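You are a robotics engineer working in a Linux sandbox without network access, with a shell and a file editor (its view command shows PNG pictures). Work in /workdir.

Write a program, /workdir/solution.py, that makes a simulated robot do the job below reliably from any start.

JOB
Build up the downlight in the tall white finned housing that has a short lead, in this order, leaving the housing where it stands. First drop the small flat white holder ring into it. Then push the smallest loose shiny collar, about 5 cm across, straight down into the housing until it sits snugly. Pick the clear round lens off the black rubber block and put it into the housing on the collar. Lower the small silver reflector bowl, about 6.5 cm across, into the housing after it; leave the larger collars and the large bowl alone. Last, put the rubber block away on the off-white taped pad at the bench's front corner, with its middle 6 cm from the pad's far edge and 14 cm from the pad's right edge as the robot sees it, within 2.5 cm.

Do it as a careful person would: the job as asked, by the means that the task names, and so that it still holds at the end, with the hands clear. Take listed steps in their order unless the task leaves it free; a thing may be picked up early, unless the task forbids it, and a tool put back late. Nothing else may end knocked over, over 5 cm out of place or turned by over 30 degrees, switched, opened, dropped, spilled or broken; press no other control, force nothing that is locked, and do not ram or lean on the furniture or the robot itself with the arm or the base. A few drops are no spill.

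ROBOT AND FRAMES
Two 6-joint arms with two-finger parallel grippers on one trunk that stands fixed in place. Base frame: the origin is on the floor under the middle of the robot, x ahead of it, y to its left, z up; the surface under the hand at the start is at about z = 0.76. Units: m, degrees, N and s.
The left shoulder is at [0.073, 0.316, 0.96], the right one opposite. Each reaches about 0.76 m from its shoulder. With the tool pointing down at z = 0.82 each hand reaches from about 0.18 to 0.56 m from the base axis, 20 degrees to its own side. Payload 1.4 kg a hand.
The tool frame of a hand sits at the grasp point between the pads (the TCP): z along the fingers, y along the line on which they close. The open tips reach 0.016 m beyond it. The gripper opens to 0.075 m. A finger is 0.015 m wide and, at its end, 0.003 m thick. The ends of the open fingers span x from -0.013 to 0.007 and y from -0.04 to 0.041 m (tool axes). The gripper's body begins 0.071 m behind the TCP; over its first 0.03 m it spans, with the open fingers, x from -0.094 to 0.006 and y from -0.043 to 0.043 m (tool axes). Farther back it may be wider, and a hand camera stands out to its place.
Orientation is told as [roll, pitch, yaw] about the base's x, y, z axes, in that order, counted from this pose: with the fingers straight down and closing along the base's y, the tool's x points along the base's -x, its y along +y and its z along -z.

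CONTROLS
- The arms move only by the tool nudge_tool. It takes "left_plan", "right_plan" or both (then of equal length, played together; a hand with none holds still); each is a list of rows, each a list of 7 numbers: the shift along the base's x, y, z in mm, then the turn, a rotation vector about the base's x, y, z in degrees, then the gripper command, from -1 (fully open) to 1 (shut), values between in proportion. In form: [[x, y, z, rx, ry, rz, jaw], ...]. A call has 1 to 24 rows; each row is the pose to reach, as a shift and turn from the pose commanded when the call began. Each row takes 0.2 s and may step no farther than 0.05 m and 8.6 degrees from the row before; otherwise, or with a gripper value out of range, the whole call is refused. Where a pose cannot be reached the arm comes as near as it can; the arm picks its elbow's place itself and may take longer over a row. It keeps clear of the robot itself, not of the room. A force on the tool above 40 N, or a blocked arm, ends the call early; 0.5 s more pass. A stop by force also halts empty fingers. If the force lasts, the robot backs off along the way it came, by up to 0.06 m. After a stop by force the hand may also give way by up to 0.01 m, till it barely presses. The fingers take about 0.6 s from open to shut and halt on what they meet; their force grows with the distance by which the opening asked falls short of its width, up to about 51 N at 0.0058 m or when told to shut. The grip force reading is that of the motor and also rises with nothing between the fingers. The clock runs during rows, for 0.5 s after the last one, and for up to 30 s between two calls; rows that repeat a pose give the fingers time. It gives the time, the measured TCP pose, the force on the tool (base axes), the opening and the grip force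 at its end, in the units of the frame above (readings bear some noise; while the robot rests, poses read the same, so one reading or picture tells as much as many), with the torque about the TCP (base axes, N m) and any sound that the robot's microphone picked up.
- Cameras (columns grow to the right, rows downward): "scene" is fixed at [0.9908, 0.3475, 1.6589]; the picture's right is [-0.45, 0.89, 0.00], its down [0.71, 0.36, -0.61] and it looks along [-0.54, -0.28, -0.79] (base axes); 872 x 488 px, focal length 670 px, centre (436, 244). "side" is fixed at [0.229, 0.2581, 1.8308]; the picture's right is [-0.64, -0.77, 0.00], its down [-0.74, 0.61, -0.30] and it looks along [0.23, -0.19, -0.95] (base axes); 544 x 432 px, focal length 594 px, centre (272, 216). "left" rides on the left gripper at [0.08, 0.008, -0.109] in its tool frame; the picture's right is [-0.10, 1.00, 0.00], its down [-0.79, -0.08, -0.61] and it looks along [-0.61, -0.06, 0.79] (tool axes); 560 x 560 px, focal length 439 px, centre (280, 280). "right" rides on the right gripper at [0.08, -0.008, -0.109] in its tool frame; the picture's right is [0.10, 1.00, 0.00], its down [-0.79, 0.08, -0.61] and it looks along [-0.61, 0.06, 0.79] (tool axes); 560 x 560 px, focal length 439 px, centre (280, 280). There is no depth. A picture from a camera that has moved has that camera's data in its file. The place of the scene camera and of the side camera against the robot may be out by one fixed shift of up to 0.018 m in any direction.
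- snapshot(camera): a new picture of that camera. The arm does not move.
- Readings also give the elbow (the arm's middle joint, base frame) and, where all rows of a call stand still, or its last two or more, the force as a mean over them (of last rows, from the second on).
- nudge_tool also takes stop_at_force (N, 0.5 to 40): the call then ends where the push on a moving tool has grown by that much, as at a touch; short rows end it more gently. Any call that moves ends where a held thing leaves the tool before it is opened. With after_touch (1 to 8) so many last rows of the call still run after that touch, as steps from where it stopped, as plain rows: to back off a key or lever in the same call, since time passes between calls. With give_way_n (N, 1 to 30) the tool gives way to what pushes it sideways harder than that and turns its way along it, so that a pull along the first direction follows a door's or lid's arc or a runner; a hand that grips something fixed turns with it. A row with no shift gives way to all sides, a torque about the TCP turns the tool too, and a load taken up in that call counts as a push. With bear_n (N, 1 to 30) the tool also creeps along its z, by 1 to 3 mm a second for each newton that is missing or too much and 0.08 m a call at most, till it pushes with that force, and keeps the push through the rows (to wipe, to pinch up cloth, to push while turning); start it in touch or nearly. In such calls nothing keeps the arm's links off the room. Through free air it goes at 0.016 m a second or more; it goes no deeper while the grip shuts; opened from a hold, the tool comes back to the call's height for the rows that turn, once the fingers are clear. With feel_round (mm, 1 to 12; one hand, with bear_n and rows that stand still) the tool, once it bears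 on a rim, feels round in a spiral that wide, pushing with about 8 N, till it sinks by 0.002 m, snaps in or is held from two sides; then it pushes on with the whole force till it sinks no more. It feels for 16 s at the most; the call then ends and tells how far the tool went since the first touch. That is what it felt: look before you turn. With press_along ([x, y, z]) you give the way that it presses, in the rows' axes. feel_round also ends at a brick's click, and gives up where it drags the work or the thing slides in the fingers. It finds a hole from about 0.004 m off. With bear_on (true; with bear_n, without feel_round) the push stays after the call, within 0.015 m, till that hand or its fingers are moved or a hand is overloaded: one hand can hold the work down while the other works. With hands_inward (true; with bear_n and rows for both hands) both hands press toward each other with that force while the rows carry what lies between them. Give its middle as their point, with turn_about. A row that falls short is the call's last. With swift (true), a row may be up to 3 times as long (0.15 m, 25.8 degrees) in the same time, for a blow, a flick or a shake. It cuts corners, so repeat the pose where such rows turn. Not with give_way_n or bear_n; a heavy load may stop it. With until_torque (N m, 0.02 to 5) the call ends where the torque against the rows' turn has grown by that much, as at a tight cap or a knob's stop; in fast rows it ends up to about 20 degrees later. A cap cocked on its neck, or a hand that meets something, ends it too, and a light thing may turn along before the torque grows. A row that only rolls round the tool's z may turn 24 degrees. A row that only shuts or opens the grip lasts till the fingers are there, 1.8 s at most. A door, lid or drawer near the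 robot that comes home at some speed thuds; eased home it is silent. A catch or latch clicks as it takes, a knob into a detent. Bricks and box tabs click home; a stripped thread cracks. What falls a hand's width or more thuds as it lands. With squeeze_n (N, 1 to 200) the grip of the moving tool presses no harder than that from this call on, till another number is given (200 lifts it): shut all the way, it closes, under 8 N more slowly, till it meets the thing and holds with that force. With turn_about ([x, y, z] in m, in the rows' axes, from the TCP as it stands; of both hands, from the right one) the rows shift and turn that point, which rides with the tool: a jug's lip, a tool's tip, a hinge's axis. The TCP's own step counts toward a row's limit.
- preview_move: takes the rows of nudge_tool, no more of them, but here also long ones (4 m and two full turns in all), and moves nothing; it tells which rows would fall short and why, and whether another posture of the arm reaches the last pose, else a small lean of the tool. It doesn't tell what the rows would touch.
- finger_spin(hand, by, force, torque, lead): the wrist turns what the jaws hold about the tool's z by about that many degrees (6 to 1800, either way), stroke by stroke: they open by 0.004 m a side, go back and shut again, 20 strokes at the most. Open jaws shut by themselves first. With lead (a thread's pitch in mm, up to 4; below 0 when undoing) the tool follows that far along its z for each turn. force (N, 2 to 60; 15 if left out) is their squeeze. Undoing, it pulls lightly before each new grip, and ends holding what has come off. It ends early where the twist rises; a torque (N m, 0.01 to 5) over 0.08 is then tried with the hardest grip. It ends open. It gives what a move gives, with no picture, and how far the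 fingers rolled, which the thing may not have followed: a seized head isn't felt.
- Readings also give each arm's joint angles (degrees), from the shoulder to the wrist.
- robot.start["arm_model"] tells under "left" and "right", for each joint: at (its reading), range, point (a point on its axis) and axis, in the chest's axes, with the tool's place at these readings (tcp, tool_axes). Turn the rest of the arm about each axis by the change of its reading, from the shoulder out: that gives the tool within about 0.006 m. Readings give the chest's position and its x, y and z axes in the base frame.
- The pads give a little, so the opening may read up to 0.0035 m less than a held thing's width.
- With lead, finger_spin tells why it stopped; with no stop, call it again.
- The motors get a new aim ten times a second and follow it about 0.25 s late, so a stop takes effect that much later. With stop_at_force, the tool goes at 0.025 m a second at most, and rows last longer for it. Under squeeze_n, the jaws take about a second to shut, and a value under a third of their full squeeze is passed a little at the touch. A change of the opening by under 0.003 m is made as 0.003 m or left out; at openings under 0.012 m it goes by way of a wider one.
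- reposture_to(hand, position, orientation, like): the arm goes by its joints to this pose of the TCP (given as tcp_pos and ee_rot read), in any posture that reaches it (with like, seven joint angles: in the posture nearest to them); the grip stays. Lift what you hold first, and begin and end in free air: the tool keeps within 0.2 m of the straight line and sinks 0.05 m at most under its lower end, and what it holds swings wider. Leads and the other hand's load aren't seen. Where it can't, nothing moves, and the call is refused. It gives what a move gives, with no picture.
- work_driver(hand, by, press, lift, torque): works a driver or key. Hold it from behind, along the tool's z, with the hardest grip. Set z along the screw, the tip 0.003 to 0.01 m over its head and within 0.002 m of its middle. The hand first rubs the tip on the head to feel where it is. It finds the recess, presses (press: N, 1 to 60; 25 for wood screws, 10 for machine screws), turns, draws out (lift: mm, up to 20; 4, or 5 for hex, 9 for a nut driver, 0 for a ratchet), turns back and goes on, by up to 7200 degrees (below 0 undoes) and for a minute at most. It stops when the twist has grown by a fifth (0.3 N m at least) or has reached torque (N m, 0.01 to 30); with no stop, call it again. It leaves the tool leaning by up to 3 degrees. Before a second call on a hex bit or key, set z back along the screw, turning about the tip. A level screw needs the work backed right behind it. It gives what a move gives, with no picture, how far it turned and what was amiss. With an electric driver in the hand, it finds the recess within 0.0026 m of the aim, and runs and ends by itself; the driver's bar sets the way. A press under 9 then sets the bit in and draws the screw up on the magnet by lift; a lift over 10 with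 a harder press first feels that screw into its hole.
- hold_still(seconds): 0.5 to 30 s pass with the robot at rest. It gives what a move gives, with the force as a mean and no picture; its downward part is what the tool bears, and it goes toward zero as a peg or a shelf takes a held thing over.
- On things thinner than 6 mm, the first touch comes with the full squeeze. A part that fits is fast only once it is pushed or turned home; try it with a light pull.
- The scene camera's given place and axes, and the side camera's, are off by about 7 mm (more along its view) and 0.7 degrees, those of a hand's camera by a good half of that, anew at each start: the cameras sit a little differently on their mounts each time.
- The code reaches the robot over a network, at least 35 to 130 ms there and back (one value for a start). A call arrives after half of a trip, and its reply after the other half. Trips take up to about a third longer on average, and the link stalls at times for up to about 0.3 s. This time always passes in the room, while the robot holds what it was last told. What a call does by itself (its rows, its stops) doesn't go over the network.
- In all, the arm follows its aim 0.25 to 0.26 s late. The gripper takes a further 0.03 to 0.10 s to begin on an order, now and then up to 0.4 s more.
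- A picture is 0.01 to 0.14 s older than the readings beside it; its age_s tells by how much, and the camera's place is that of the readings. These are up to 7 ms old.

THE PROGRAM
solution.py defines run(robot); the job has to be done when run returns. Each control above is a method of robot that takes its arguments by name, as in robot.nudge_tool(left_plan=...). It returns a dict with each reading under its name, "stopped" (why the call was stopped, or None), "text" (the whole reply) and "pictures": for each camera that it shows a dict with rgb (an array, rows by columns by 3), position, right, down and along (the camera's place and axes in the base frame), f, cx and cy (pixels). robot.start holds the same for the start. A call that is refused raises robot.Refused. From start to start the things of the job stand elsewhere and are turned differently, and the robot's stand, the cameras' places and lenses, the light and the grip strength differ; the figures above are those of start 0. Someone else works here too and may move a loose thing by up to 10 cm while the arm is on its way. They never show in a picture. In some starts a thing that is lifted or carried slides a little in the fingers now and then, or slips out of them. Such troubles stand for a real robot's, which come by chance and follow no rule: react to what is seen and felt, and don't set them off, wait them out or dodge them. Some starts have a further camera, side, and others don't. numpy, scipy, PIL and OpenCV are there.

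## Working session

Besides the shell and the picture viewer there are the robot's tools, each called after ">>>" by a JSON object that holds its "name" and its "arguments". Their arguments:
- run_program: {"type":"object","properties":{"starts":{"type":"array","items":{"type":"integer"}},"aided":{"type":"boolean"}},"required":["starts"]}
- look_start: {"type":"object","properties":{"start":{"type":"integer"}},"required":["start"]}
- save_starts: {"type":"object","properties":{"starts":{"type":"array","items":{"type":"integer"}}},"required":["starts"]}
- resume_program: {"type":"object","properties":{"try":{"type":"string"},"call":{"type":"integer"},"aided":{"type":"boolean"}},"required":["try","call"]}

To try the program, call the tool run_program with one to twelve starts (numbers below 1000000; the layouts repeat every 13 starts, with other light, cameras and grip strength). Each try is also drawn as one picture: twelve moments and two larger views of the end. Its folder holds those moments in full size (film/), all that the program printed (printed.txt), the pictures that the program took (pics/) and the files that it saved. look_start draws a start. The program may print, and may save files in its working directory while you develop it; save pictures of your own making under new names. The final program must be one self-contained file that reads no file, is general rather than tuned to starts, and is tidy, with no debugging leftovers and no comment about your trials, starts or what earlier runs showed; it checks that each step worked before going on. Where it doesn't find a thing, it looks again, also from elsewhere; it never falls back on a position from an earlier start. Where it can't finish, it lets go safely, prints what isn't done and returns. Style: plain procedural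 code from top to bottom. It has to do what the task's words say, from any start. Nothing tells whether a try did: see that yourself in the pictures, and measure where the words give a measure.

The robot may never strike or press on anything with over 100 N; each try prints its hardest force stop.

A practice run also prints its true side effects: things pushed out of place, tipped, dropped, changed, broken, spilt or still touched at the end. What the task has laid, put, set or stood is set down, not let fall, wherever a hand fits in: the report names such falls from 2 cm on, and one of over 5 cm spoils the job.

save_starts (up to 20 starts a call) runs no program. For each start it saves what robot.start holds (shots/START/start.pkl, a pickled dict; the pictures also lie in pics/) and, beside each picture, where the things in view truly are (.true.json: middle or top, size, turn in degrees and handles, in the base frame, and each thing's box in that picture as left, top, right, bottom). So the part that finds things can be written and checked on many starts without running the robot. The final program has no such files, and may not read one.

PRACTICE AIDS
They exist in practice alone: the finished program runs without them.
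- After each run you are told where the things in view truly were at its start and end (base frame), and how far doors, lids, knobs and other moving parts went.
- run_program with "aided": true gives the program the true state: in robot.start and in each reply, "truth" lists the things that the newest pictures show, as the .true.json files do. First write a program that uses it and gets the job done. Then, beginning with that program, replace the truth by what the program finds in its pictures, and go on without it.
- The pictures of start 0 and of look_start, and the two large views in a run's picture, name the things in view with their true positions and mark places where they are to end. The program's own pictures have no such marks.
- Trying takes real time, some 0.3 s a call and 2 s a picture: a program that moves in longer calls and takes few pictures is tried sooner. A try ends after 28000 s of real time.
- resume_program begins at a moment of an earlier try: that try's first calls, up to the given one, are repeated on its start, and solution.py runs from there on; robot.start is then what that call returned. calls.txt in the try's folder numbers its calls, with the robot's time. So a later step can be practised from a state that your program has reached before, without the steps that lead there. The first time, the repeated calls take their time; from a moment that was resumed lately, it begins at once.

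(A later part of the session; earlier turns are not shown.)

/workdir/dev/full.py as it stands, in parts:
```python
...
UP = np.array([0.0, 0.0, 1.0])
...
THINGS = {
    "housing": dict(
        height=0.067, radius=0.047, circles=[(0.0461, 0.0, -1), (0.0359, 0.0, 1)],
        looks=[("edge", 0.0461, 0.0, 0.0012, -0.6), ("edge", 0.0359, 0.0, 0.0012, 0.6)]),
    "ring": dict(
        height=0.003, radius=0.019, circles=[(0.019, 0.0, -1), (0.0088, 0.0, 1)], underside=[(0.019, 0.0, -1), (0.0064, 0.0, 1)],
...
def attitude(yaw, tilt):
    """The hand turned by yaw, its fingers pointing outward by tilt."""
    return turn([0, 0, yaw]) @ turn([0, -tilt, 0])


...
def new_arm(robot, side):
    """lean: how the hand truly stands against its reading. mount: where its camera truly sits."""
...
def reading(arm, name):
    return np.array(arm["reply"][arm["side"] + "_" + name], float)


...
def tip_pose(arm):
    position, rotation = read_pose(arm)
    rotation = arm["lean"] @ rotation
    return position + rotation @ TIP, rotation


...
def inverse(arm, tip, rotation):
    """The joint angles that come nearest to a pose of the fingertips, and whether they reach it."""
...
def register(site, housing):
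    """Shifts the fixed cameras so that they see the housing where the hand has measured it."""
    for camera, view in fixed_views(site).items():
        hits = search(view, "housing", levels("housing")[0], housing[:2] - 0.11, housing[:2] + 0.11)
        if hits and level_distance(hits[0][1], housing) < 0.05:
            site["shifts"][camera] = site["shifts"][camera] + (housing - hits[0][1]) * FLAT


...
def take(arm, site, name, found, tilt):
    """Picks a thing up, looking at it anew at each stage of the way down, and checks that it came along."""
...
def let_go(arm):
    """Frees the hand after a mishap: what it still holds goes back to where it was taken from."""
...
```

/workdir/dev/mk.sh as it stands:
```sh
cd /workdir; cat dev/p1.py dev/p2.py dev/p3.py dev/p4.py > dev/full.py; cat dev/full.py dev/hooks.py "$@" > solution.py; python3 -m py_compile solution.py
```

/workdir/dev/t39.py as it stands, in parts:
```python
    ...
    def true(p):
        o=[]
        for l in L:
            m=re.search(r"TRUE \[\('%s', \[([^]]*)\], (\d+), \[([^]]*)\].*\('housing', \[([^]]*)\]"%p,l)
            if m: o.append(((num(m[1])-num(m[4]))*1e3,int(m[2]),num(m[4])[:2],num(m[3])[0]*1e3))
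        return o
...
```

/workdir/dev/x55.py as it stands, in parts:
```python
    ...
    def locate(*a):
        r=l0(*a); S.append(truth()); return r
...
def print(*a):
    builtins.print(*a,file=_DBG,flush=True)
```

View /tmp/m.png

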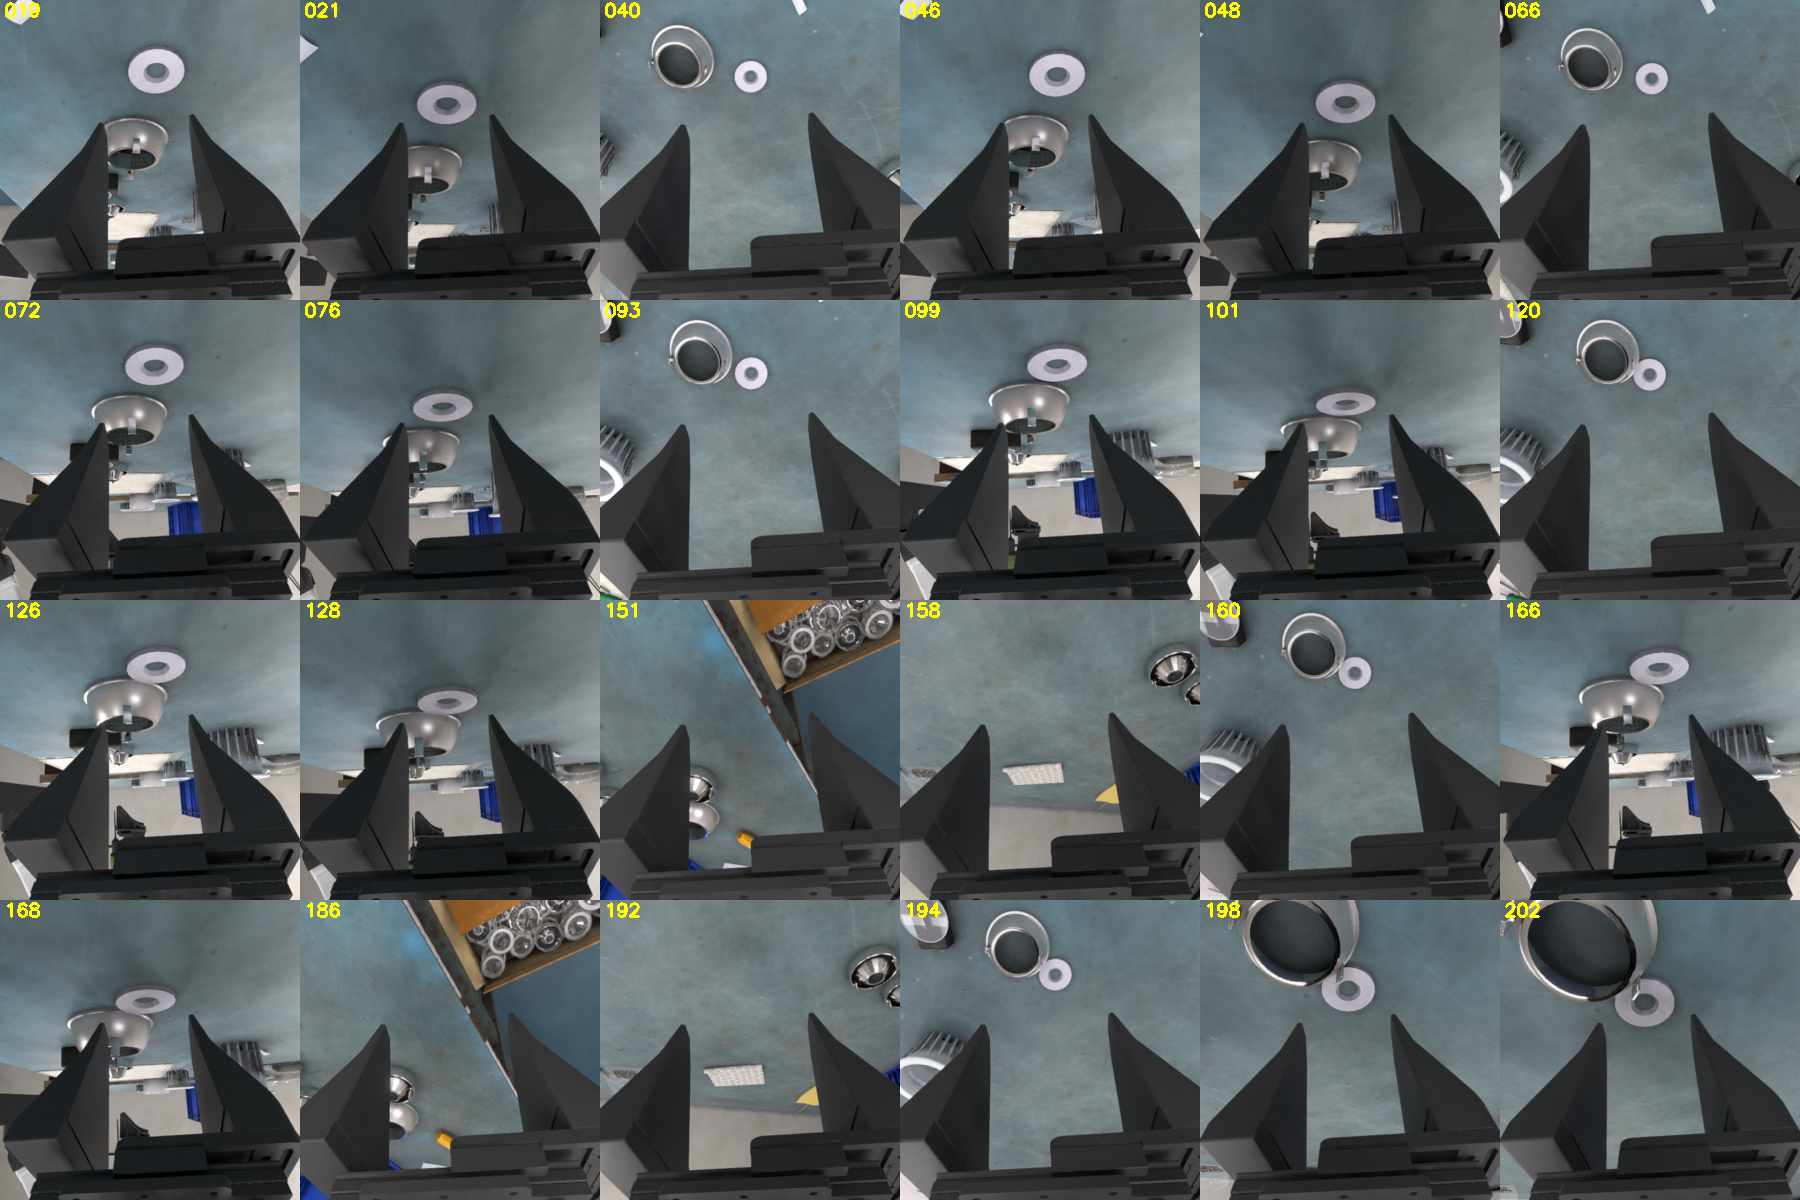

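```bash
cd /workdir; sed -n '/^def grip_attitude/,/^def holds/p' dev/final_v13.py; sed -n '/^def take/,/set_gap(arm, grip, sq/p' dev/final_v13.py; ls shots | head -30 | tr '\n' ' '; cat dev/t63.py | head -50
```

```text
def grip_attitude(arm, site, name, top, yaw, tilt, swings):
    """The attitude nearest to the wished one that the arm reaches and that keeps the hand off the other things."""
    depth, gap = THINGS[name]["grip"][:2]
    others = [(site["places"][other], THINGS[other]["radius"]) for other in site["loose"]
              if other != name and other in site["places"]]
    options = []
    for swing in swings:
        for change in (0, -6, 6, -12, 12, 18):
            rotation = attitude(yaw + swing, tilt + change)
            points = top - depth * UP + hand_points(gap, rotation)
            room = min([np.maximum(np.hypot(*(points - place).T[:2]) - radius, points[:, 2] - place[2] - 0.008).min()
                        for place, radius in others] + [1.0])
            options.append((abs(swing) / 30 + abs(change) / 4 + max(0, 0.012 - room) * 800, rotation))
    for _, rotation in sorted(options, key=lambda option: option[0]):
        if inverse(arm, top + 0.036 * UP, rotation)[1] and inverse(arm, top - depth * UP, rotation)[1]:
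            return rotation
    raise RuntimeError(f"the {name} is out of reach")


def holds(arm, name):
def take(arm, site, name, found, tilt):
    """Picks a thing up, looking at it anew at each stage of the way down, and checks that it came along."""
    depth, entry, grip, held = THINGS[name]["grip"]
    top, yaw, swings = found["top"], bearing(arm, found["top"]), (0, 20, -20, 40, -40, 65, -65, 90, -90)
    tilt = max(tilt, least_tilt(arm, top))
    on_block = name == "lens" and top[2] > BENCH + BLOCK[2] / 2 + 0.003
    set_gap(arm, max(entry, 0.052))
    if on_block:
        found = measure_standing(hide(bench_view(arm), "lens", top), "block", top - 0.003 * UP, 0.016, 0.004, 1.0)
    if name == "collar":
        travel(arm, top + 0.036 * UP, grip_attitude(arm, site, name, top, yaw, tilt, swings))
        found = see_below(arm, name, top, 0.025)
        top = found["top"]
        if found["yaw"] is None:
            raise RuntimeError("the collar's posts are not to be seen")
    if on_block or name in ("collar", "block"):
        yaw, swings = yaw + (found["yaw"] - yaw + 90) % 180 - 90, (0,) if name == "collar" else (0, 12, -12)
    rotation = grip_attitude(arm, site, name, top, yaw, tilt, swings)
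    ahead, wedge = THINGS[name].get("ahead", 0.0) * np.cross(rotation[:, 1], UP), rotation @ attitude(0, -UPRIGHT) @ UP
    travel(arm, top + 0.036 * UP, rotation)
    for height, allowed in ((0.011, 0.025), (-depth, 0.012)):
        top = see_below(arm, name, top, allowed)["top"]
        if entry < 0.052 and height > 0:
            set_gap(arm, entry)
        tip = top + ahead + height * wedge / wedge[2]
        move(arm, tip, rotation)
        settle(arm, tip, 0.002, tries=3)
    set_gap(arm, grip, squeeze_n=THINGS[name]["squeeze"])
0 1 10 11 12 13 14 15 16 17 18 19 2 20 21 22 23 24 25 26 27 28 29 3 30 31 32 33 34 35 import pickle,sys
exec(open('dev/full.py').read())
np.set_printoptions(precision=1,suppress=True)
class R: pass
r=R(); r.start=pickle.load(open('shots/0/start.pkl','rb'))
arm=new_arm(r,'left')
H=np.array([0.4667,0.0988,0.8316]); top=np.array([0.4954,0.1398,0.7681])
yaw=bearing(arm,top); print(yaw,least_tilt(arm,top))
for swing in (0,20,-20,40,-40,65,-65,90,-90,-110,110):
    row=[]
    for change in (-23,-18,-12,-6,0,6,12,18,24):
        rot=attitude(yaw+swing,23+change); pts=top-0.0045*UP+hand_points(0.052,rot)
        ok=inverse(arm,top+0.036*UP,rot)[1] and inverse(arm,top-0.0045*UP,rot)[1]
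        row.append('%4.0f%s'%(room_beside(pts,'housing',H)*1e3,' ' if ok else 'x'))
    print('%4d'%swing,*row)
print(np.array(arm['model']['range']))
```

```bash
cd /workdir; cat > dev/t64.py <<'E'
# chosen attitude per layout and part, for several versions
import pickle,sys,json,glob
import numpy as np
np.set_printoptions(precision=1,suppress=True)
NM=dict(housing='downlight housing',ring='holder ring',collar='reflector collar',lens='lens',reflector='reflector',block='rubber block')
def load(f):
    g={}; exec(open(f).read(),g); return g
def layout(s):
    T={}
    for j in glob.glob(f'shots/{s}/**/*.true.json',recursive=True):
        d=json.load(open(j)); d=d['things'] if isinstance(d,dict) and 'things' in d else d
        for x in d: T.setdefault(x['name'],x)
    return T
if __name__=='__main__':
  V=[load(f) for f in sys.argv[1:]]
  for s in range(13):
    class R: pass
    r=R(); r.start=pickle.load(open(f'shots/{s}/start.pkl','rb')); T=layout(s); row=[]
    for k in (13,26):
        for n,x in layout(s+k).items(): T.setdefault(n,x)
    for g in V:
        arm=g['new_arm'](r,'left'); TH=g['THINGS']
        places={n:np.r_[T[NM[n]]['centre'][:2],0.76+TH[n]['height']+(0.024 if n=='lens' else 0)] for n in NM}
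        site=dict(places=places,loose=['housing','ring','reflector','lens','collar'])
        o=''
        for n in ('ring','collar','reflector'):
            if n=='reflector': site['loose']=['housing','reflector']
            if n=='collar': site['loose'].remove('ring')
            top=places[n]; yaw=g['bearing'](arm,top); tilt=max(g['least_tilt'](arm,places['housing']),g['least_tilt'](arm,top))
            sw=(0,20,-20,40,-40,65,-65,90,-90)
            a=(arm,site,n,top,yaw,tilt,sw)+((TH[n]['grip'][1],) if 'SWINGS' in g else ())
            rot=g['grip_attitude'](*a)
            y=np.degrees(np.arctan2(-rot[0,1],rot[1,1])); t=np.degrees(np.arccos(rot[2,2]))
            pts=top-TH[n]['grip'][0]*g['UP']+g['hand_points'](TH[n]['grip'][1],rot)
            body=pts[-(54+40):-40,2].min()-0.76
            o+=' %s sw%4.0f t%2.0f(%2.0f) b%3.0f'%(n[:3],y-yaw,t,tilt,body*1e3)
        row.append(o)
    print('%2d'%s,' |'.join(row))
E
python3 dev/t64.py dev/final_v13.py dev/final_v14.py
```

```text
 0  rin sw -20 t33(33) b 66 col sw  -0 t33(33) b 88 ref sw  -0 t33(33) b 81 | rin sw -20 t27(33) b 71 col sw  -0 t33(33) b 88 ref sw  -0 t33(33) b 81
 1  rin sw   0 t23(23) b 74 col sw   0 t23(23) b 96 ref sw   0 t23(23) b 89 | rin sw   0 t23(23) b 74 col sw   0 t23(23) b 96 ref sw   0 t23(23) b 89
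 2  rin sw -20 t23(23) b 74 col sw   0 t23(23) b 96 ref sw   0 t23(23) b 89 | rin sw -20 t23(23) b 74 col sw   0 t23(23) b 96 ref sw   0 t23(23) b 89
 3  rin sw   0 t23(23) b 74 col sw   0 t23(23) b 96 ref sw   0 t23(23) b 89 | rin sw   0 t23(23) b 74 col sw   0 t23(23) b 96 ref sw   0 t23(23) b 89
 4  rin sw   0 t29(29) b 70 col sw   0 t29(29) b 92 ref sw   0 t29(29) b 85 | rin sw   0 t29(29) b 70 col sw   0 t29(29) b 92 ref sw   0 t29(29) b 85
 5  rin sw   0 t25(25) b 73 col sw  -0 t25(25) b 95 ref sw   0 t25(25) b 88 | rin sw   0 t25(25) b 73 col sw  -0 t25(25) b 95 ref sw   0 t25(25) b 88
 6  rin sw   0 t33(33) b 66 col sw   0 t33(33) b 88 ref sw   0 t33(33) b 81 | rin sw -20 t27(33) b 71 col sw   0 t33(33) b 88 ref sw   0 t33(33) b 81
 7  rin sw -20 t33(33) b 66 col sw   0 t33(33) b 88 ref sw   0 t33(33) b 81 | rin sw -20 t33(33) b 66 col sw   0 t33(33) b 88 ref sw   0 t33(33) b 81
 8  rin sw   0 t25(25) b 73 col sw   0 t25(25) b 95 ref sw   0 t25(25) b 88 | rin sw   0 t25(25) b 73 col sw   0 t25(25) b 95 ref sw   0 t25(25) b 88
 9  rin sw   0 t25(25) b 73 col sw  -0 t25(25) b 95 ref sw   0 t25(25) b 88 | rin sw   0 t25(25) b 73 col sw  -0 t25(25) b 95 ref sw   0 t25(25) b 88
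10  rin sw   0 t23(23) b 74 col sw   0 t23(23) b 96 ref sw   0 t23(23) b 89 | rin sw   0 t23(23) b 74 col sw   0 t23(23) b 96 ref sw   0 t23(23) b 89
11  rin sw   0 t23(23) b 74 col sw   0 t23(23) b 96 ref sw   0 t23(23) b 89 | rin sw   0 t23(23) b 74 col sw   0 t23(23) b 96 ref sw   0 t23(23) b 89
12  rin sw -20 t23(23) b 74 col sw   0 t23(23) b 96 ref sw   0 t23(23) b 89 | rin sw -20 t23(23) b 74 col sw   0 t23(23) b 96 ref sw   0 t23(23) b 89
```

```bash
cd /workdir; python3 - <<'E'
import json,numpy as np
np.set_printoptions(precision=3,suppress=True)
for n in ['013','019','021','046','072','099','126','166','198','202']:
    c=json.load(open(f'runs/113_start1065/pics/{n}_left.json')); a=np.array(c['along'])
    print(n,np.array(c['position']),'look yaw %.0f down %.0f'%(np.degrees(np.arctan2(a[1],a[0])),np.degrees(np.arcsin(-a[2]))))
E
cat > dev/t65.py <<'E'
import sys; sys.path.insert(0,'dev')
from t64 import *
g=load(sys.argv[1]); s=int(sys.argv[2])
class R: pass
r=R(); r.start=pickle.load(open(f'shots/{s}/start.pkl','rb')); T=layout(s)
arm=g['new_arm'](r,'left'); TH=g['THINGS']
places={n:np.r_[T[NM[n]]['centre'][:2],0.76+TH[n]['height']+(0.024 if n=='lens' else 0)] for n in NM}
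top=places['ring']+np.array([float(x) for x in sys.argv[3:6]] or [0,0,0])*1e-3; yaw=g['bearing'](arm,top); print(yaw,top,places['reflector'])
for swing in g['SWINGS']:
    row=[]
    for change in (-12,-6,0,6,12,18):
        rot=g['attitude'](yaw+swing,23+change); tip=top-0.0045*g['UP']; cam=rot@g['TIP_TO_CAMERA']
        pts=np.vstack([tip+g['hand_points'](0.052,rot),np.linspace(top,top+cam+0.011*g['UP'],20)])
        room=min(g['room_beside'](pts,o,places[o]) for o in ('housing','reflector','lens','collar'))
        ok=g['inverse'](arm,top+0.036*g['UP'],rot)[1] and g['inverse'](arm,tip,rot)[1]
        row.append('%5.1f%s'%(room*1e3,' ' if ok else 'x'))
    print('%4d'%swing,*row)
E
python3 dev/t65.py dev/final_v14.py 12;  python3 dev/t65.py dev/final_v14.py 12 0 -8 0
```

```text
013 [0.329 0.361 1.039] look yaw 7 down 52
019 [0.419 0.488 0.888] look yaw -83 down 30
021 [0.423 0.495 0.862] look yaw -83 down 30
046 [0.421 0.485 0.886] look yaw -83 down 30
072 [0.426 0.491 0.86 ] look yaw -85 down 18
099 [0.43  0.486 0.844] look yaw -86 down 11
126 [0.437 0.476 0.843] look yaw -88 down 11
166 [0.443 0.462 0.842] look yaw -90 down 12
198 [0.352 0.285 0.903] look yaw 17 down 40
202 [0.361 0.285 0.884] look yaw 19 down 41
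11.429742926209219 [0.4 0.4 0.8] [0.4 0.3 0.8]
   0   7.7    6.5    5.2    4.4    3.7    3.1 
  20  12.2    8.9    6.1    3.5    0.9   -1.9 
 -20  10.3   11.5   13.1   14.0   13.8   13.6 
  40  22.0   18.5   14.1   10.0    6.1    2.4 
 -40   6.1    7.6    9.0   10.9   12.8   15.0 
  65  16.1   12.3    8.9    5.4   -0.4   -5.0 
 -65   5.0    8.6   12.1   16.1   20.4   25.2 
  90  17.7   14.2   10.7    5.4    0.9   -3.4 
 -90  13.2   17.6   22.3   26.9   32.4   38.5 
10.25667965241588 [0.4 0.4 0.8] [0.4 0.3 0.8]
   0   2.4    1.3    0.6   -0.5   -1.1   -1.4 
  20   6.6    4.1    1.5   -1.1   -3.4   -5.6 
 -20   5.3    6.2    7.9    7.8    7.6    7.6 
  40  17.5   12.9    8.9    5.4    2.0   -1.6 
 -40   0.6    2.0    3.8    5.5    7.0    9.1 
  65  13.2   10.0    5.6    0.9   -3.9   -6.4 
 -65   0.9    4.1    7.5   10.9   15.0   19.3 
  90  14.0   10.0    5.6    0.9   -1.4   -6.4 
 -90   8.5   12.9   17.0   21.8   26.7   32.5 
```

```bash
cd /workdir; cat dev/x55.py; cat > dev/x56.py <<'E'

# ring picks at forced attitudes
def _run(robot):
    left, right = new_arm(robot, "left"), new_arm(robot, "right")
    left["inward"], right["inward"] = -1, 1
    site = dict(robot=robot, left=left, right=right, places={}, aside=np.zeros(3),
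                loose=["housing", "ring", "reflector", "lens", "collar"],
                hands={name: ["left"] for name in THINGS},
                shifts={camera: np.zeros(3) for camera in ("scene", "side") if camera in robot.start["pictures"]})
    housing = locate(left, site, "housing"); register(site, housing["top"]); _R['part']='ring'
    global grip_attitude
    out=[]
    for swing,tilt in COMBOS:
        def grip_attitude(arm, site, name, top, yaw, t, swings, gap, lean=None):
            rot=attitude(yaw+swing,tilt)
            if not (inverse(arm, top + 0.036 * UP, rot)[1] and inverse(arm, top, rot)[1]): raise RuntimeError('reach')
            return rot
        res=''
        try:
            found=locate(left,site,'ring')
            t0=np.array(_R['T'][NM['ring']]['centre'])
            take(left,site,'ring',found,23)
            rot=tip_pose(left)[1]; fw=np.cross(rot[:,1],UP); off=rot@left['load']['offset']
            res='ok off fw %.1f up %.1f tilt %.0f gap %.1f'%(off@fw*1e3,off[2]*1e3,np.degrees(np.arccos((rot@left['load']['axis'])[2])),reading(left,'finger_gap')*1e3)
        except (RuntimeError,robot.Refused) as e: res=str(e)[:30]
        let_go(left)
        builtins.print(swing,tilt,res); print('  ##',swing,tilt,res)
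COMBOS=[(0,23),(-90,23),(-90,35),(-90,41),(-65,23),(40,11),(65,17),(90,17),(0,41)]
E
sh dev/mk.sh dev/x56.py
```

```text
def _run(robot):
    global locate,draw_clear
    left, right = new_arm(robot, "left"), new_arm(robot, "right"); arm=left; P=builtins.print
    left["inward"], right["inward"] = -1, 1
    site = dict(robot=robot, left=left, right=right, places={}, aside=np.zeros(3),loose=["housing", "ring", "reflector", "lens", "collar"],
                hands={name: ["left"] for name in THINGS},shifts={camera: np.zeros(3) for camera in ("scene", "side") if camera in robot.start["pictures"]})
    if tip_pose(right)[0][1] > -0.25: rest(right, joint_angles(right)[0])
    register(site,locate(left, site, "housing")['top'])
    rng=np.random.default_rng(int(robot.start['left_tcp_pos'][0]*1e4))
    def truth():
        T=_R['T']; h=T[NM['housing']]; r=T.get(NM['ring'])
        if not r: return 'unseen'
        v=np.array(r['centre'])-h['centre']
        return 'd%.0f a%.0f t%s'%(np.hypot(*v[:2])*1e3,(np.degrees(np.arctan2(v[1],v[0]))-bearing(arm,h['centre'])+180)%360-180,r.get('tilt'))
    def H(): h=_R['T'][NM['housing']]; return np.array(h['centre'][:2])*1e3
    fails=0; S=[]
    l0,d0=locate,draw_clear
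    def locate(*a):
        r=l0(*a); S.append(truth()); return r
    def draw_clear(*a):
        S.append('DRAW'); d0(*a)
    for k in range(8):
        s=''
        try:
            S.clear(); h0=H()
            if k and truth()[0]=='d' and int(truth().split()[0][1:])<30: P('inside'); break
            if not fetch(arm,site,'ring'): P(*S,'not found'); break
            line_up(arm,site,np.zeros(3),0.004)
            P(*S,'-> ok',truth().split()[-1],'H%.0f'%np.linalg.norm(H()-h0)); fails=0
            tip,rot=tip_pose(arm); a=rng.uniform(25,150)
            move(arm,tip+0.004*UP+turn([0,0,bearing(arm,tip)+a])@[rng.uniform(.066,.08),0,0],rot)
            set_gap(arm,0.06); arm['load']=None; rise(arm)
        except (RuntimeError,robot.Refused) as t:
            P(*S,'->',str(t)[-100:][:75],'H%.0f'%np.linalg.norm(H()-h0)); let_go(arm); fails+=1
            if fails>2: break
def print(*a):
    builtins.print(*a,file=_DBG,flush=True)
```

>>> {"name": "run_program", "arguments": {"starts": [297,310,304,317], "aided": true}}

```text
start 297: the program ran to its end; ended at 223 s after 230 calls; force stops 0; side effects: none; picture: runs/114_start297/film.png
truly, at the start (base frame, m): holder ring middle [0.493, 0.3, 0.762], turned -178.0 degrees; downlight housing middle [0.543, 0.145, 0.794], turned 35.0 degrees; reflector collar middle [0.36, 0.04, 0.774], turned -90.0 degrees; first housing mouth top [0.543, 0.145, 0.775], turned 43.0 degrees; lens middle [0.34, 0.14, 0.785], turned -90.0 degrees; reflector middle [0.38, 0.24, 0.776], turned -90.0 degrees; rubber block middle [0.34, 0.14, 0.772], turned -90.0 degrees; taped work pad top [0.334, -0.182, 0.762], turned -90.0 degrees; right driver bit middle [0.325, -0.305, 0.917], turned to -0.0 degrees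 (shut 0.0, open 360.0); tape roll middle [0.449, -0.368, 0.786], turned -90.0 degrees; right torque collar middle [0.325, -0.305, 0.971], turned to 60.0 degrees (shut 0.0, open 200.0); right start lever middle [0.338, -0.326, 1.057], turned to -0.0 degrees (shut 0.0, open 4.0); LED test bulb middle [0.367, -0.501, 0.69], turned 0.0 degrees; rail light plug middle [0.504, -0.511, 0.701], turned 180.0 degrees; electric screwdriver middle [0.326, -0.305, 1.085], turned -60.0 degrees; tissue paper middle [0.264, -0.215, 0.762], its own corners [[0.224, -0.196, 0.762], [0.245, -0.255, 0.762], [0.303, -0.233, 0.762], [0.282, -0.175, 0.762]], 100% lying open
truly, at the end (base frame, m): holder ring middle [0.563, 0.338, 0.762], turned 130.0 degrees; downlight housing middle [0.543, 0.145, 0.794], turned 35.0 degrees; reflector collar middle [0.36, 0.04, 0.774], turned -90.0 degrees; first housing mouth top [0.543, 0.145, 0.775], turned 43.0 degrees; lens middle [0.34, 0.14, 0.785], turned -90.0 degrees; reflector middle [0.38, 0.24, 0.776], turned -90.0 degrees; rubber block middle [0.34, 0.14, 0.772], turned -90.0 degrees; taped work pad top [0.334, -0.182, 0.762], turned -90.0 degrees; right driver bit middle [0.325, -0.305, 0.917], turned to -0.0 degrees (shut 0.0, open 360.0); tape roll middle [0.449, -0.368, 0.786], turned -90.0 degrees; right torque collar middle [0.325, -0.305, 0.971], turned to 60.0 degrees (shut 0.0, open 200.0); right start lever middle [0.338, -0.326, 1.057], turned to -0.0 degrees (shut 0.0, open 4.0); LED test bulb middle [0.367, -0.501, 0.69], turned 0.0 degrees; rail light plug middle [0.504, -0.511, 0.701], turned 180.0 degrees; electric screwdriver middle [0.326, -0.305, 1.085], turned -60.0 degrees; tissue paper middle [0.264, -0.215, 0.762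], its own corners [[0.224, -0.196, 0.762], [0.245, -0.255, 0.762], [0.303, -0.233, 0.762], [0.282, -0.175, 0.762]], 100% lying open
truly, parts that move: right driver bit turns from 0 (shut) to 360 (open) degrees: -0 at the start, -0 to -0 on the way, -0 at the end; right torque collar turns from 0 (shut) to 200 (open) degrees: 60 at the start, 60 to 60 on the way, 60 at the end; right start lever turns from 0 (shut) to 4 (open) degrees: -0 at the start, -0 to -0 on the way, -0 at the end
0 23 the ring is not to be seen und
-90 23 ok off fw 1.2 up 4.0 tilt 1 gap 36.7
-90 35 ok off fw 0.1 up 4.0 tilt 1 gap 36.7
-90 41 the fingers missed the ring
-65 23 ok off fw 0.9 up 4.0 tilt 1 gap 36.9
40 11 ok off fw 4.0 up 4.0 tilt 0 gap 36.9
65 17 ok off fw 2.8 up 4.0 tilt 0 gap 36.7
90 17 ok off fw 1.9 up 4.0 tilt 1 gap 37.2
0 41 ok off fw -1.7 up 3.0 tilt 1 gap 36.6
calls 230 pics 58 real 296 s cpu 25

start 310: the program ran to its end; ended at 251 s after 236 calls; force stops 0; side effects: none; picture: runs/114_start310/film.png
truly, at the start (base frame, m): holder ring middle [0.493, 0.3, 0.762], turned -178.0 degrees; downlight housing middle [0.543, 0.145, 0.794], turned 35.0 degrees; reflector collar middle [0.36, 0.04, 0.774], turned -90.0 degrees; first housing mouth top [0.543, 0.145, 0.775], turned 43.0 degrees; lens middle [0.34, 0.14, 0.785], turned -90.0 degrees; reflector middle [0.38, 0.24, 0.776], turned -90.0 degrees; rubber block middle [0.34, 0.14, 0.772], turned -90.0 degrees; taped work pad top [0.334, -0.182, 0.762], turned -90.0 degrees; right driver bit middle [0.325, -0.305, 0.917], turned to -0.0 degrees (shut 0.0, open 360.0); tape roll middle [0.449, -0.368, 0.786], turned -90.0 degrees; right torque collar middle [0.325, -0.305, 0.971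], turned to 60.0 degrees (shut 0.0, open 200.0); right start lever middle [0.338, -0.326, 1.057], turned to -0.0 degrees (shut 0.0, open 4.0); LED test bulb middle [0.367, -0.501, 0.69], turned 0.0 degrees; rail light plug middle [0.504, -0.511, 0.701], turned 180.0 degrees; electric screwdriver middle [0.326, -0.305, 1.085], turned -60.0 degrees; tissue paper middle [0.264, -0.215, 0.762], its own corners [[0.224, -0.196, 0.762], [0.245, -0.255, 0.762], [0.303, -0.233, 0.762], [0.282, -0.175, 0.762]], 100% lying open
truly, at the end (base frame, m): holder ring middle [0.49, 0.288, 0.762], turned -172.0 degrees; downlight housing middle [0.543, 0.145, 0.794], turned 35.0 degrees; reflector collar middle [0.36, 0.04, 0.774], turned -90.0 degrees; first housing mouth top [0.543, 0.145, 0.775], turned 43.0 degrees; reflector middle [0.38, 0.24, 0.776], turned -90.0 degrees; rubber block middle [0.34, 0.14, 0.772], turned -90.0 degrees; taped work pad top [0.334, -0.182, 0.762], turned -90.0 degrees; right driver bit middle [0.325, -0.305, 0.917], turned to -0.0 degrees (shut 0.0, open 360.0); tape roll middle [0.449, -0.368, 0.786], turned -90.0 degrees; right torque collar middle [0.325, -0.305, 0.971], turned to 60.0 degrees (shut 0.0, open 200.0); right start lever middle [0.338, -0.326, 1.057], turned to -0.0 degrees (shut 0.0, open 4.0); LED test bulb middle [0.367, -0.501, 0.69], turned 0.0 degrees; tissue paper middle [0.31, 0.356, 0.762], its own corners [[0.301, 0.353, 0.764], [0.306, 0.347, 0.76], [0.319, 0.359, 0.76], [0.313, 0.365, 0.76]], 100% lying open; downlight lead middle [0.569, 0.103, 0.764]; rail light plug middle [0.504, -0.511, 0.701], turned 180.0 degrees; electric screwdriver middle [0.326, -0.305, 1.085], turned -60.0 degrees
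truly, parts that move: right driver bit turns from 0 (shut) to 360 (open) degrees: -0 at the start, -0 to -0 on the way, -0 at the end; right torque collar turns from 0 (shut) to 200 (open) degrees: 60 at the start, 60 to 60 on the way, 60 at the end; right start lever turns from 0 (shut) to 4 (open) degrees: -0 at the start, -0 to -0 on the way, -0 at the end
0 23 ok off fw -0.4 up 3.8 tilt 1 gap 37.2
-90 23 ok off fw 0.7 up 4.0 tilt 0 gap 37.0
-90 35 ok off fw -2.0 up 3.6 tilt 1 gap 36.7
-90 41 the fingers missed the ring
-65 23 ok off fw -0.3 up 2.8 tilt 1 gap 36.7
40 11 ok off fw 1.7 up 3.3 tilt 0 gap 36.7
65 17 ok off fw 1.2 up 4.0 tilt 1 gap 36.3
90 17 ok off fw 1.4 up 4.0 tilt 1 gap 37.0
0 41 ok off fw -1.6 up 1.9 tilt 1 gap 37.0
calls 236 pics 59 real 321 s cpu 25

start 304: the program ran to its end; ended at 233 s after 237 calls; force stops 0; side effects: none; picture: runs/114_start304/film.png
truly, at the start (base frame, m): holder ring middle [0.516, 0.435, 0.762], turned -82.0 degrees; downlight housing middle [0.598, 0.131, 0.794], turned -64.0 degrees; reflector collar middle [0.41, 0.09, 0.774], turned -90.0 degrees; first housing mouth top [0.598, 0.131, 0.775], turned -56.0 degrees; lens middle [0.39, 0.19, 0.785], turned -90.0 degrees; reflector middle [0.43, 0.29, 0.776], turned -90.0 degrees; rubber block middle [0.39, 0.19, 0.772], turned -90.0 degrees; taped work pad top [0.384, -0.132, 0.762], turned -90.0 degrees; right torque collar middle [0.375, -0.255, 0.971], turned to 60.0 degrees (shut 0.0, open 200.0); electric screwdriver middle [0.376, -0.255, 1.085], turned -60.0 degrees; right driver bit middle [0.374, -0.255, 0.917], turned to -0.0 degrees (shut 0.0, open 360.0); right start lever middle [0.388, -0.276, 1.057], turned to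 -0.0 degrees (shut 0.0, open 4.0); tissue paper middle [0.314, -0.165, 0.762], its own corners [[0.274, -0.146, 0.762], [0.295, -0.205, 0.762], [0.353, -0.183, 0.762], [0.332, -0.125, 0.762]], 100% lying open; tissue paper middle [0.36, 0.406, 0.762], its own corners [[0.351, 0.403, 0.764], [0.356, 0.397, 0.76], [0.369, 0.408, 0.76], [0.363, 0.415, 0.76]], 100% lying open; small downlight housing middle [0.541, -0.119, 0.783], turned -90.0 degrees; lead connector middle [0.513, 0.111, 0.763], turned -94.0 degrees
truly, at the end (base frame, m): holder ring middle [0.522, 0.431, 0.762], turned -66.0 degrees; downlight housing middle [0.598, 0.131, 0.794], turned -64.0 degrees; reflector collar middle [0.41, 0.09, 0.774], turned -90.0 degrees; first housing mouth top [0.598, 0.131, 0.775], turned -56.0 degrees; lens middle [0.39, 0.19, 0.785], turned -90.0 degrees; reflector middle [0.43, 0.29, 0.776], turned -90.0 degrees; rubber block middle [0.39, 0.19, 0.772], turned -90.0 degrees; taped work pad top [0.384, -0.132, 0.762], turned -90.0 degrees; tissue paper middle [0.36, 0.406, 0.762], its own corners [[0.351, 0.403, 0.764], [0.356, 0.397, 0.76], [0.369, 0.408, 0.76], [0.363, 0.415, 0.76]], 100% lying open; right torque collar middle [0.375, -0.255, 0.971], turned to 60.0 degrees (shut 0.0, open 200.0); large reflector collar middle [0.562, 0.633, 0.78], turned -28.0 degrees; electric screwdriver middle [0.376, -0.255, 1.085], turned -60.0 degrees; right driver bit middle [0.374, -0.255, 0.917], turned to -0.0 degrees (shut 0.0, open 360.0); right start lever middle [0.388, -0.276, 1.057], turned to -0.0 degrees (shut 0.0, open 4.0); tissue paper middle [0.314, -0.165, 0.762], its own corners [[0.274, -0.146, 0.762], [0.295, -0.205, 0.762], [0.353, -0.183, 0.762],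 [0.332, -0.125, 0.762]], 100% lying open; large reflector collar middle [0.588, 0.722, 0.78], turned -42.0 degrees
truly, parts that move: right torque collar turns from 0 (shut) to 200 (open) degrees: 60 at the start, 60 to 60 on the way, 60 at the end; right driver bit turns from 0 (shut) to 360 (open) degrees: -0 at the start, -0 to -0 on the way, -0 at the end; right start lever turns from 0 (shut) to 4 (open) degrees: -0 at the start, -0 to -0 on the way, -0 at the end
0 23 ok off fw 0.3 up 4.0 tilt 1 gap 36.9
-90 23 stopped (left hand): the held 
-90 35 stopped (left hand): the held 
-90 41 ok off fw -2.6 up 3.7 tilt 1 gap 36.9
-65 23 ok off fw 1.8 up 4.0 tilt 1 gap 36.6
40 11 ok off fw 1.4 up 3.5 tilt 0 gap 36.9
65 17 ok off fw 2.1 up 4.0 tilt 1 gap 36.9
90 17 ok off fw 1.5 up 4.0 tilt 0 gap 37.2
0 41 ok off fw -0.7 up 3.1 tilt 1 gap 36.9
calls 237 pics 58 real 284 s cpu 24

start 317: the program ran to its end; ended at 253 s after 240 calls; force stops 0; side effects: none; picture: runs/114_start317/film.png
truly, at the start (base frame, m): holder ring middle [0.516, 0.435, 0.762], turned -82.0 degrees; downlight housing middle [0.598, 0.131, 0.794], turned -64.0 degrees; reflector collar middle [0.41, 0.09, 0.774], turned -90.0 degrees; first housing mouth top [0.598, 0.131, 0.775], turned -56.0 degrees; lens middle [0.39, 0.19, 0.785], turned -90.0 degrees; reflector middle [0.43, 0.29, 0.776], turned -90.0 degrees; rubber block middle [0.39, 0.19, 0.772], turned -90.0 degrees; taped work pad top [0.384, -0.132, 0.762], turned -90.0 degrees; right torque collar middle [0.375, -0.255, 0.971], turned to 60.0 degrees (shut 0.0, open 200.0); electric screwdriver middle [0.376, -0.255, 1.085], turned -60.0 degrees; right driver bit middle [0.374, -0.255, 0.917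], turned to -0.0 degrees (shut 0.0, open 360.0); right start lever middle [0.388, -0.276, 1.057], turned to -0.0 degrees (shut 0.0, open 4.0); tissue paper middle [0.314, -0.165, 0.762], its own corners [[0.274, -0.146, 0.762], [0.295, -0.205, 0.762], [0.353, -0.183, 0.762], [0.332, -0.125, 0.762]], 100% lying open; tissue paper middle [0.36, 0.406, 0.762], its own corners [[0.351, 0.403, 0.764], [0.356, 0.397, 0.76], [0.369, 0.408, 0.76], [0.363, 0.415, 0.76]], 100% lying open; small downlight housing middle [0.541, -0.119, 0.783], turned -90.0 degrees; lead connector middle [0.513, 0.111, 0.763], turned -94.0 degrees
truly, at the end (base frame, m): holder ring middle [0.523, 0.417, 0.762], turned -66.0 degrees; downlight housing middle [0.598, 0.131, 0.794], turned -64.0 degrees; reflector collar middle [0.41, 0.09, 0.774], turned -90.0 degrees; first housing mouth top [0.598, 0.131, 0.775], turned -56.0 degrees; lens middle [0.39, 0.19, 0.785], turned -90.0 degrees; reflector middle [0.43, 0.29, 0.776], turned -90.0 degrees; rubber block middle [0.39, 0.19, 0.772], turned -90.0 degrees; taped work pad top [0.384, -0.132, 0.762], turned -90.0 degrees; tissue paper middle [0.36, 0.406, 0.762], its own corners [[0.351, 0.403, 0.764], [0.356, 0.397, 0.76], [0.369, 0.408, 0.76], [0.363, 0.415, 0.76]], 100% lying open; right torque collar middle [0.375, -0.255, 0.971], turned to 60.0 degrees (shut 0.0, open 200.0); electric screwdriver middle [0.376, -0.255, 1.085], turned -60.0 degrees; large reflector collar middle [0.562, 0.633, 0.78], turned -28.0 degrees; right driver bit middle [0.374, -0.255, 0.917], turned to -0.0 degrees (shut 0.0, open 360.0); right start lever middle [0.388, -0.276, 1.057], turned to -0.0 degrees (shut 0.0, open 4.0); tissue paper middle [0.314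, -0.165, 0.762], its own corners [[0.274, -0.146, 0.762], [0.295, -0.205, 0.762], [0.353, -0.183, 0.762], [0.332, -0.125, 0.762]], 100% lying open; lead connector middle [0.513, 0.111, 0.763], turned -94.0 degrees
truly, parts that move: right torque collar turns from 0 (shut) to 200 (open) degrees: 60 at the start, 60 to 60 on the way, 60 at the end; right driver bit turns from 0 (shut) to 360 (open) degrees: -0 at the start, -0 to -0 on the way, -0 at the end; right start lever turns from 0 (shut) to 4 (open) degrees: -0 at the start, -0 to -0 on the way, -0 at the end
0 23 ok off fw 0.3 up 3.8 tilt 1 gap 36.8
-90 23 stopped (left hand): the held 
-90 35 ok off fw -2.6 up 4.0 tilt 2 gap 36.5
-90 41 the fingers missed the ring
-65 23 ok off fw -0.5 up 3.7 tilt 2 gap 36.6
40 11 ok off fw 1.3 up 3.2 tilt 0 gap 37.0
65 17 ok off fw 1.6 up 4.0 tilt 1 gap 37.1
90 17 ok off fw 0.2 up 3.2 tilt 1 gap 37.0
0 41 ok off fw -4.4 up 2.6 tilt 2 gap 37.0
calls 240 pics 58 real 311 s cpu 25
```

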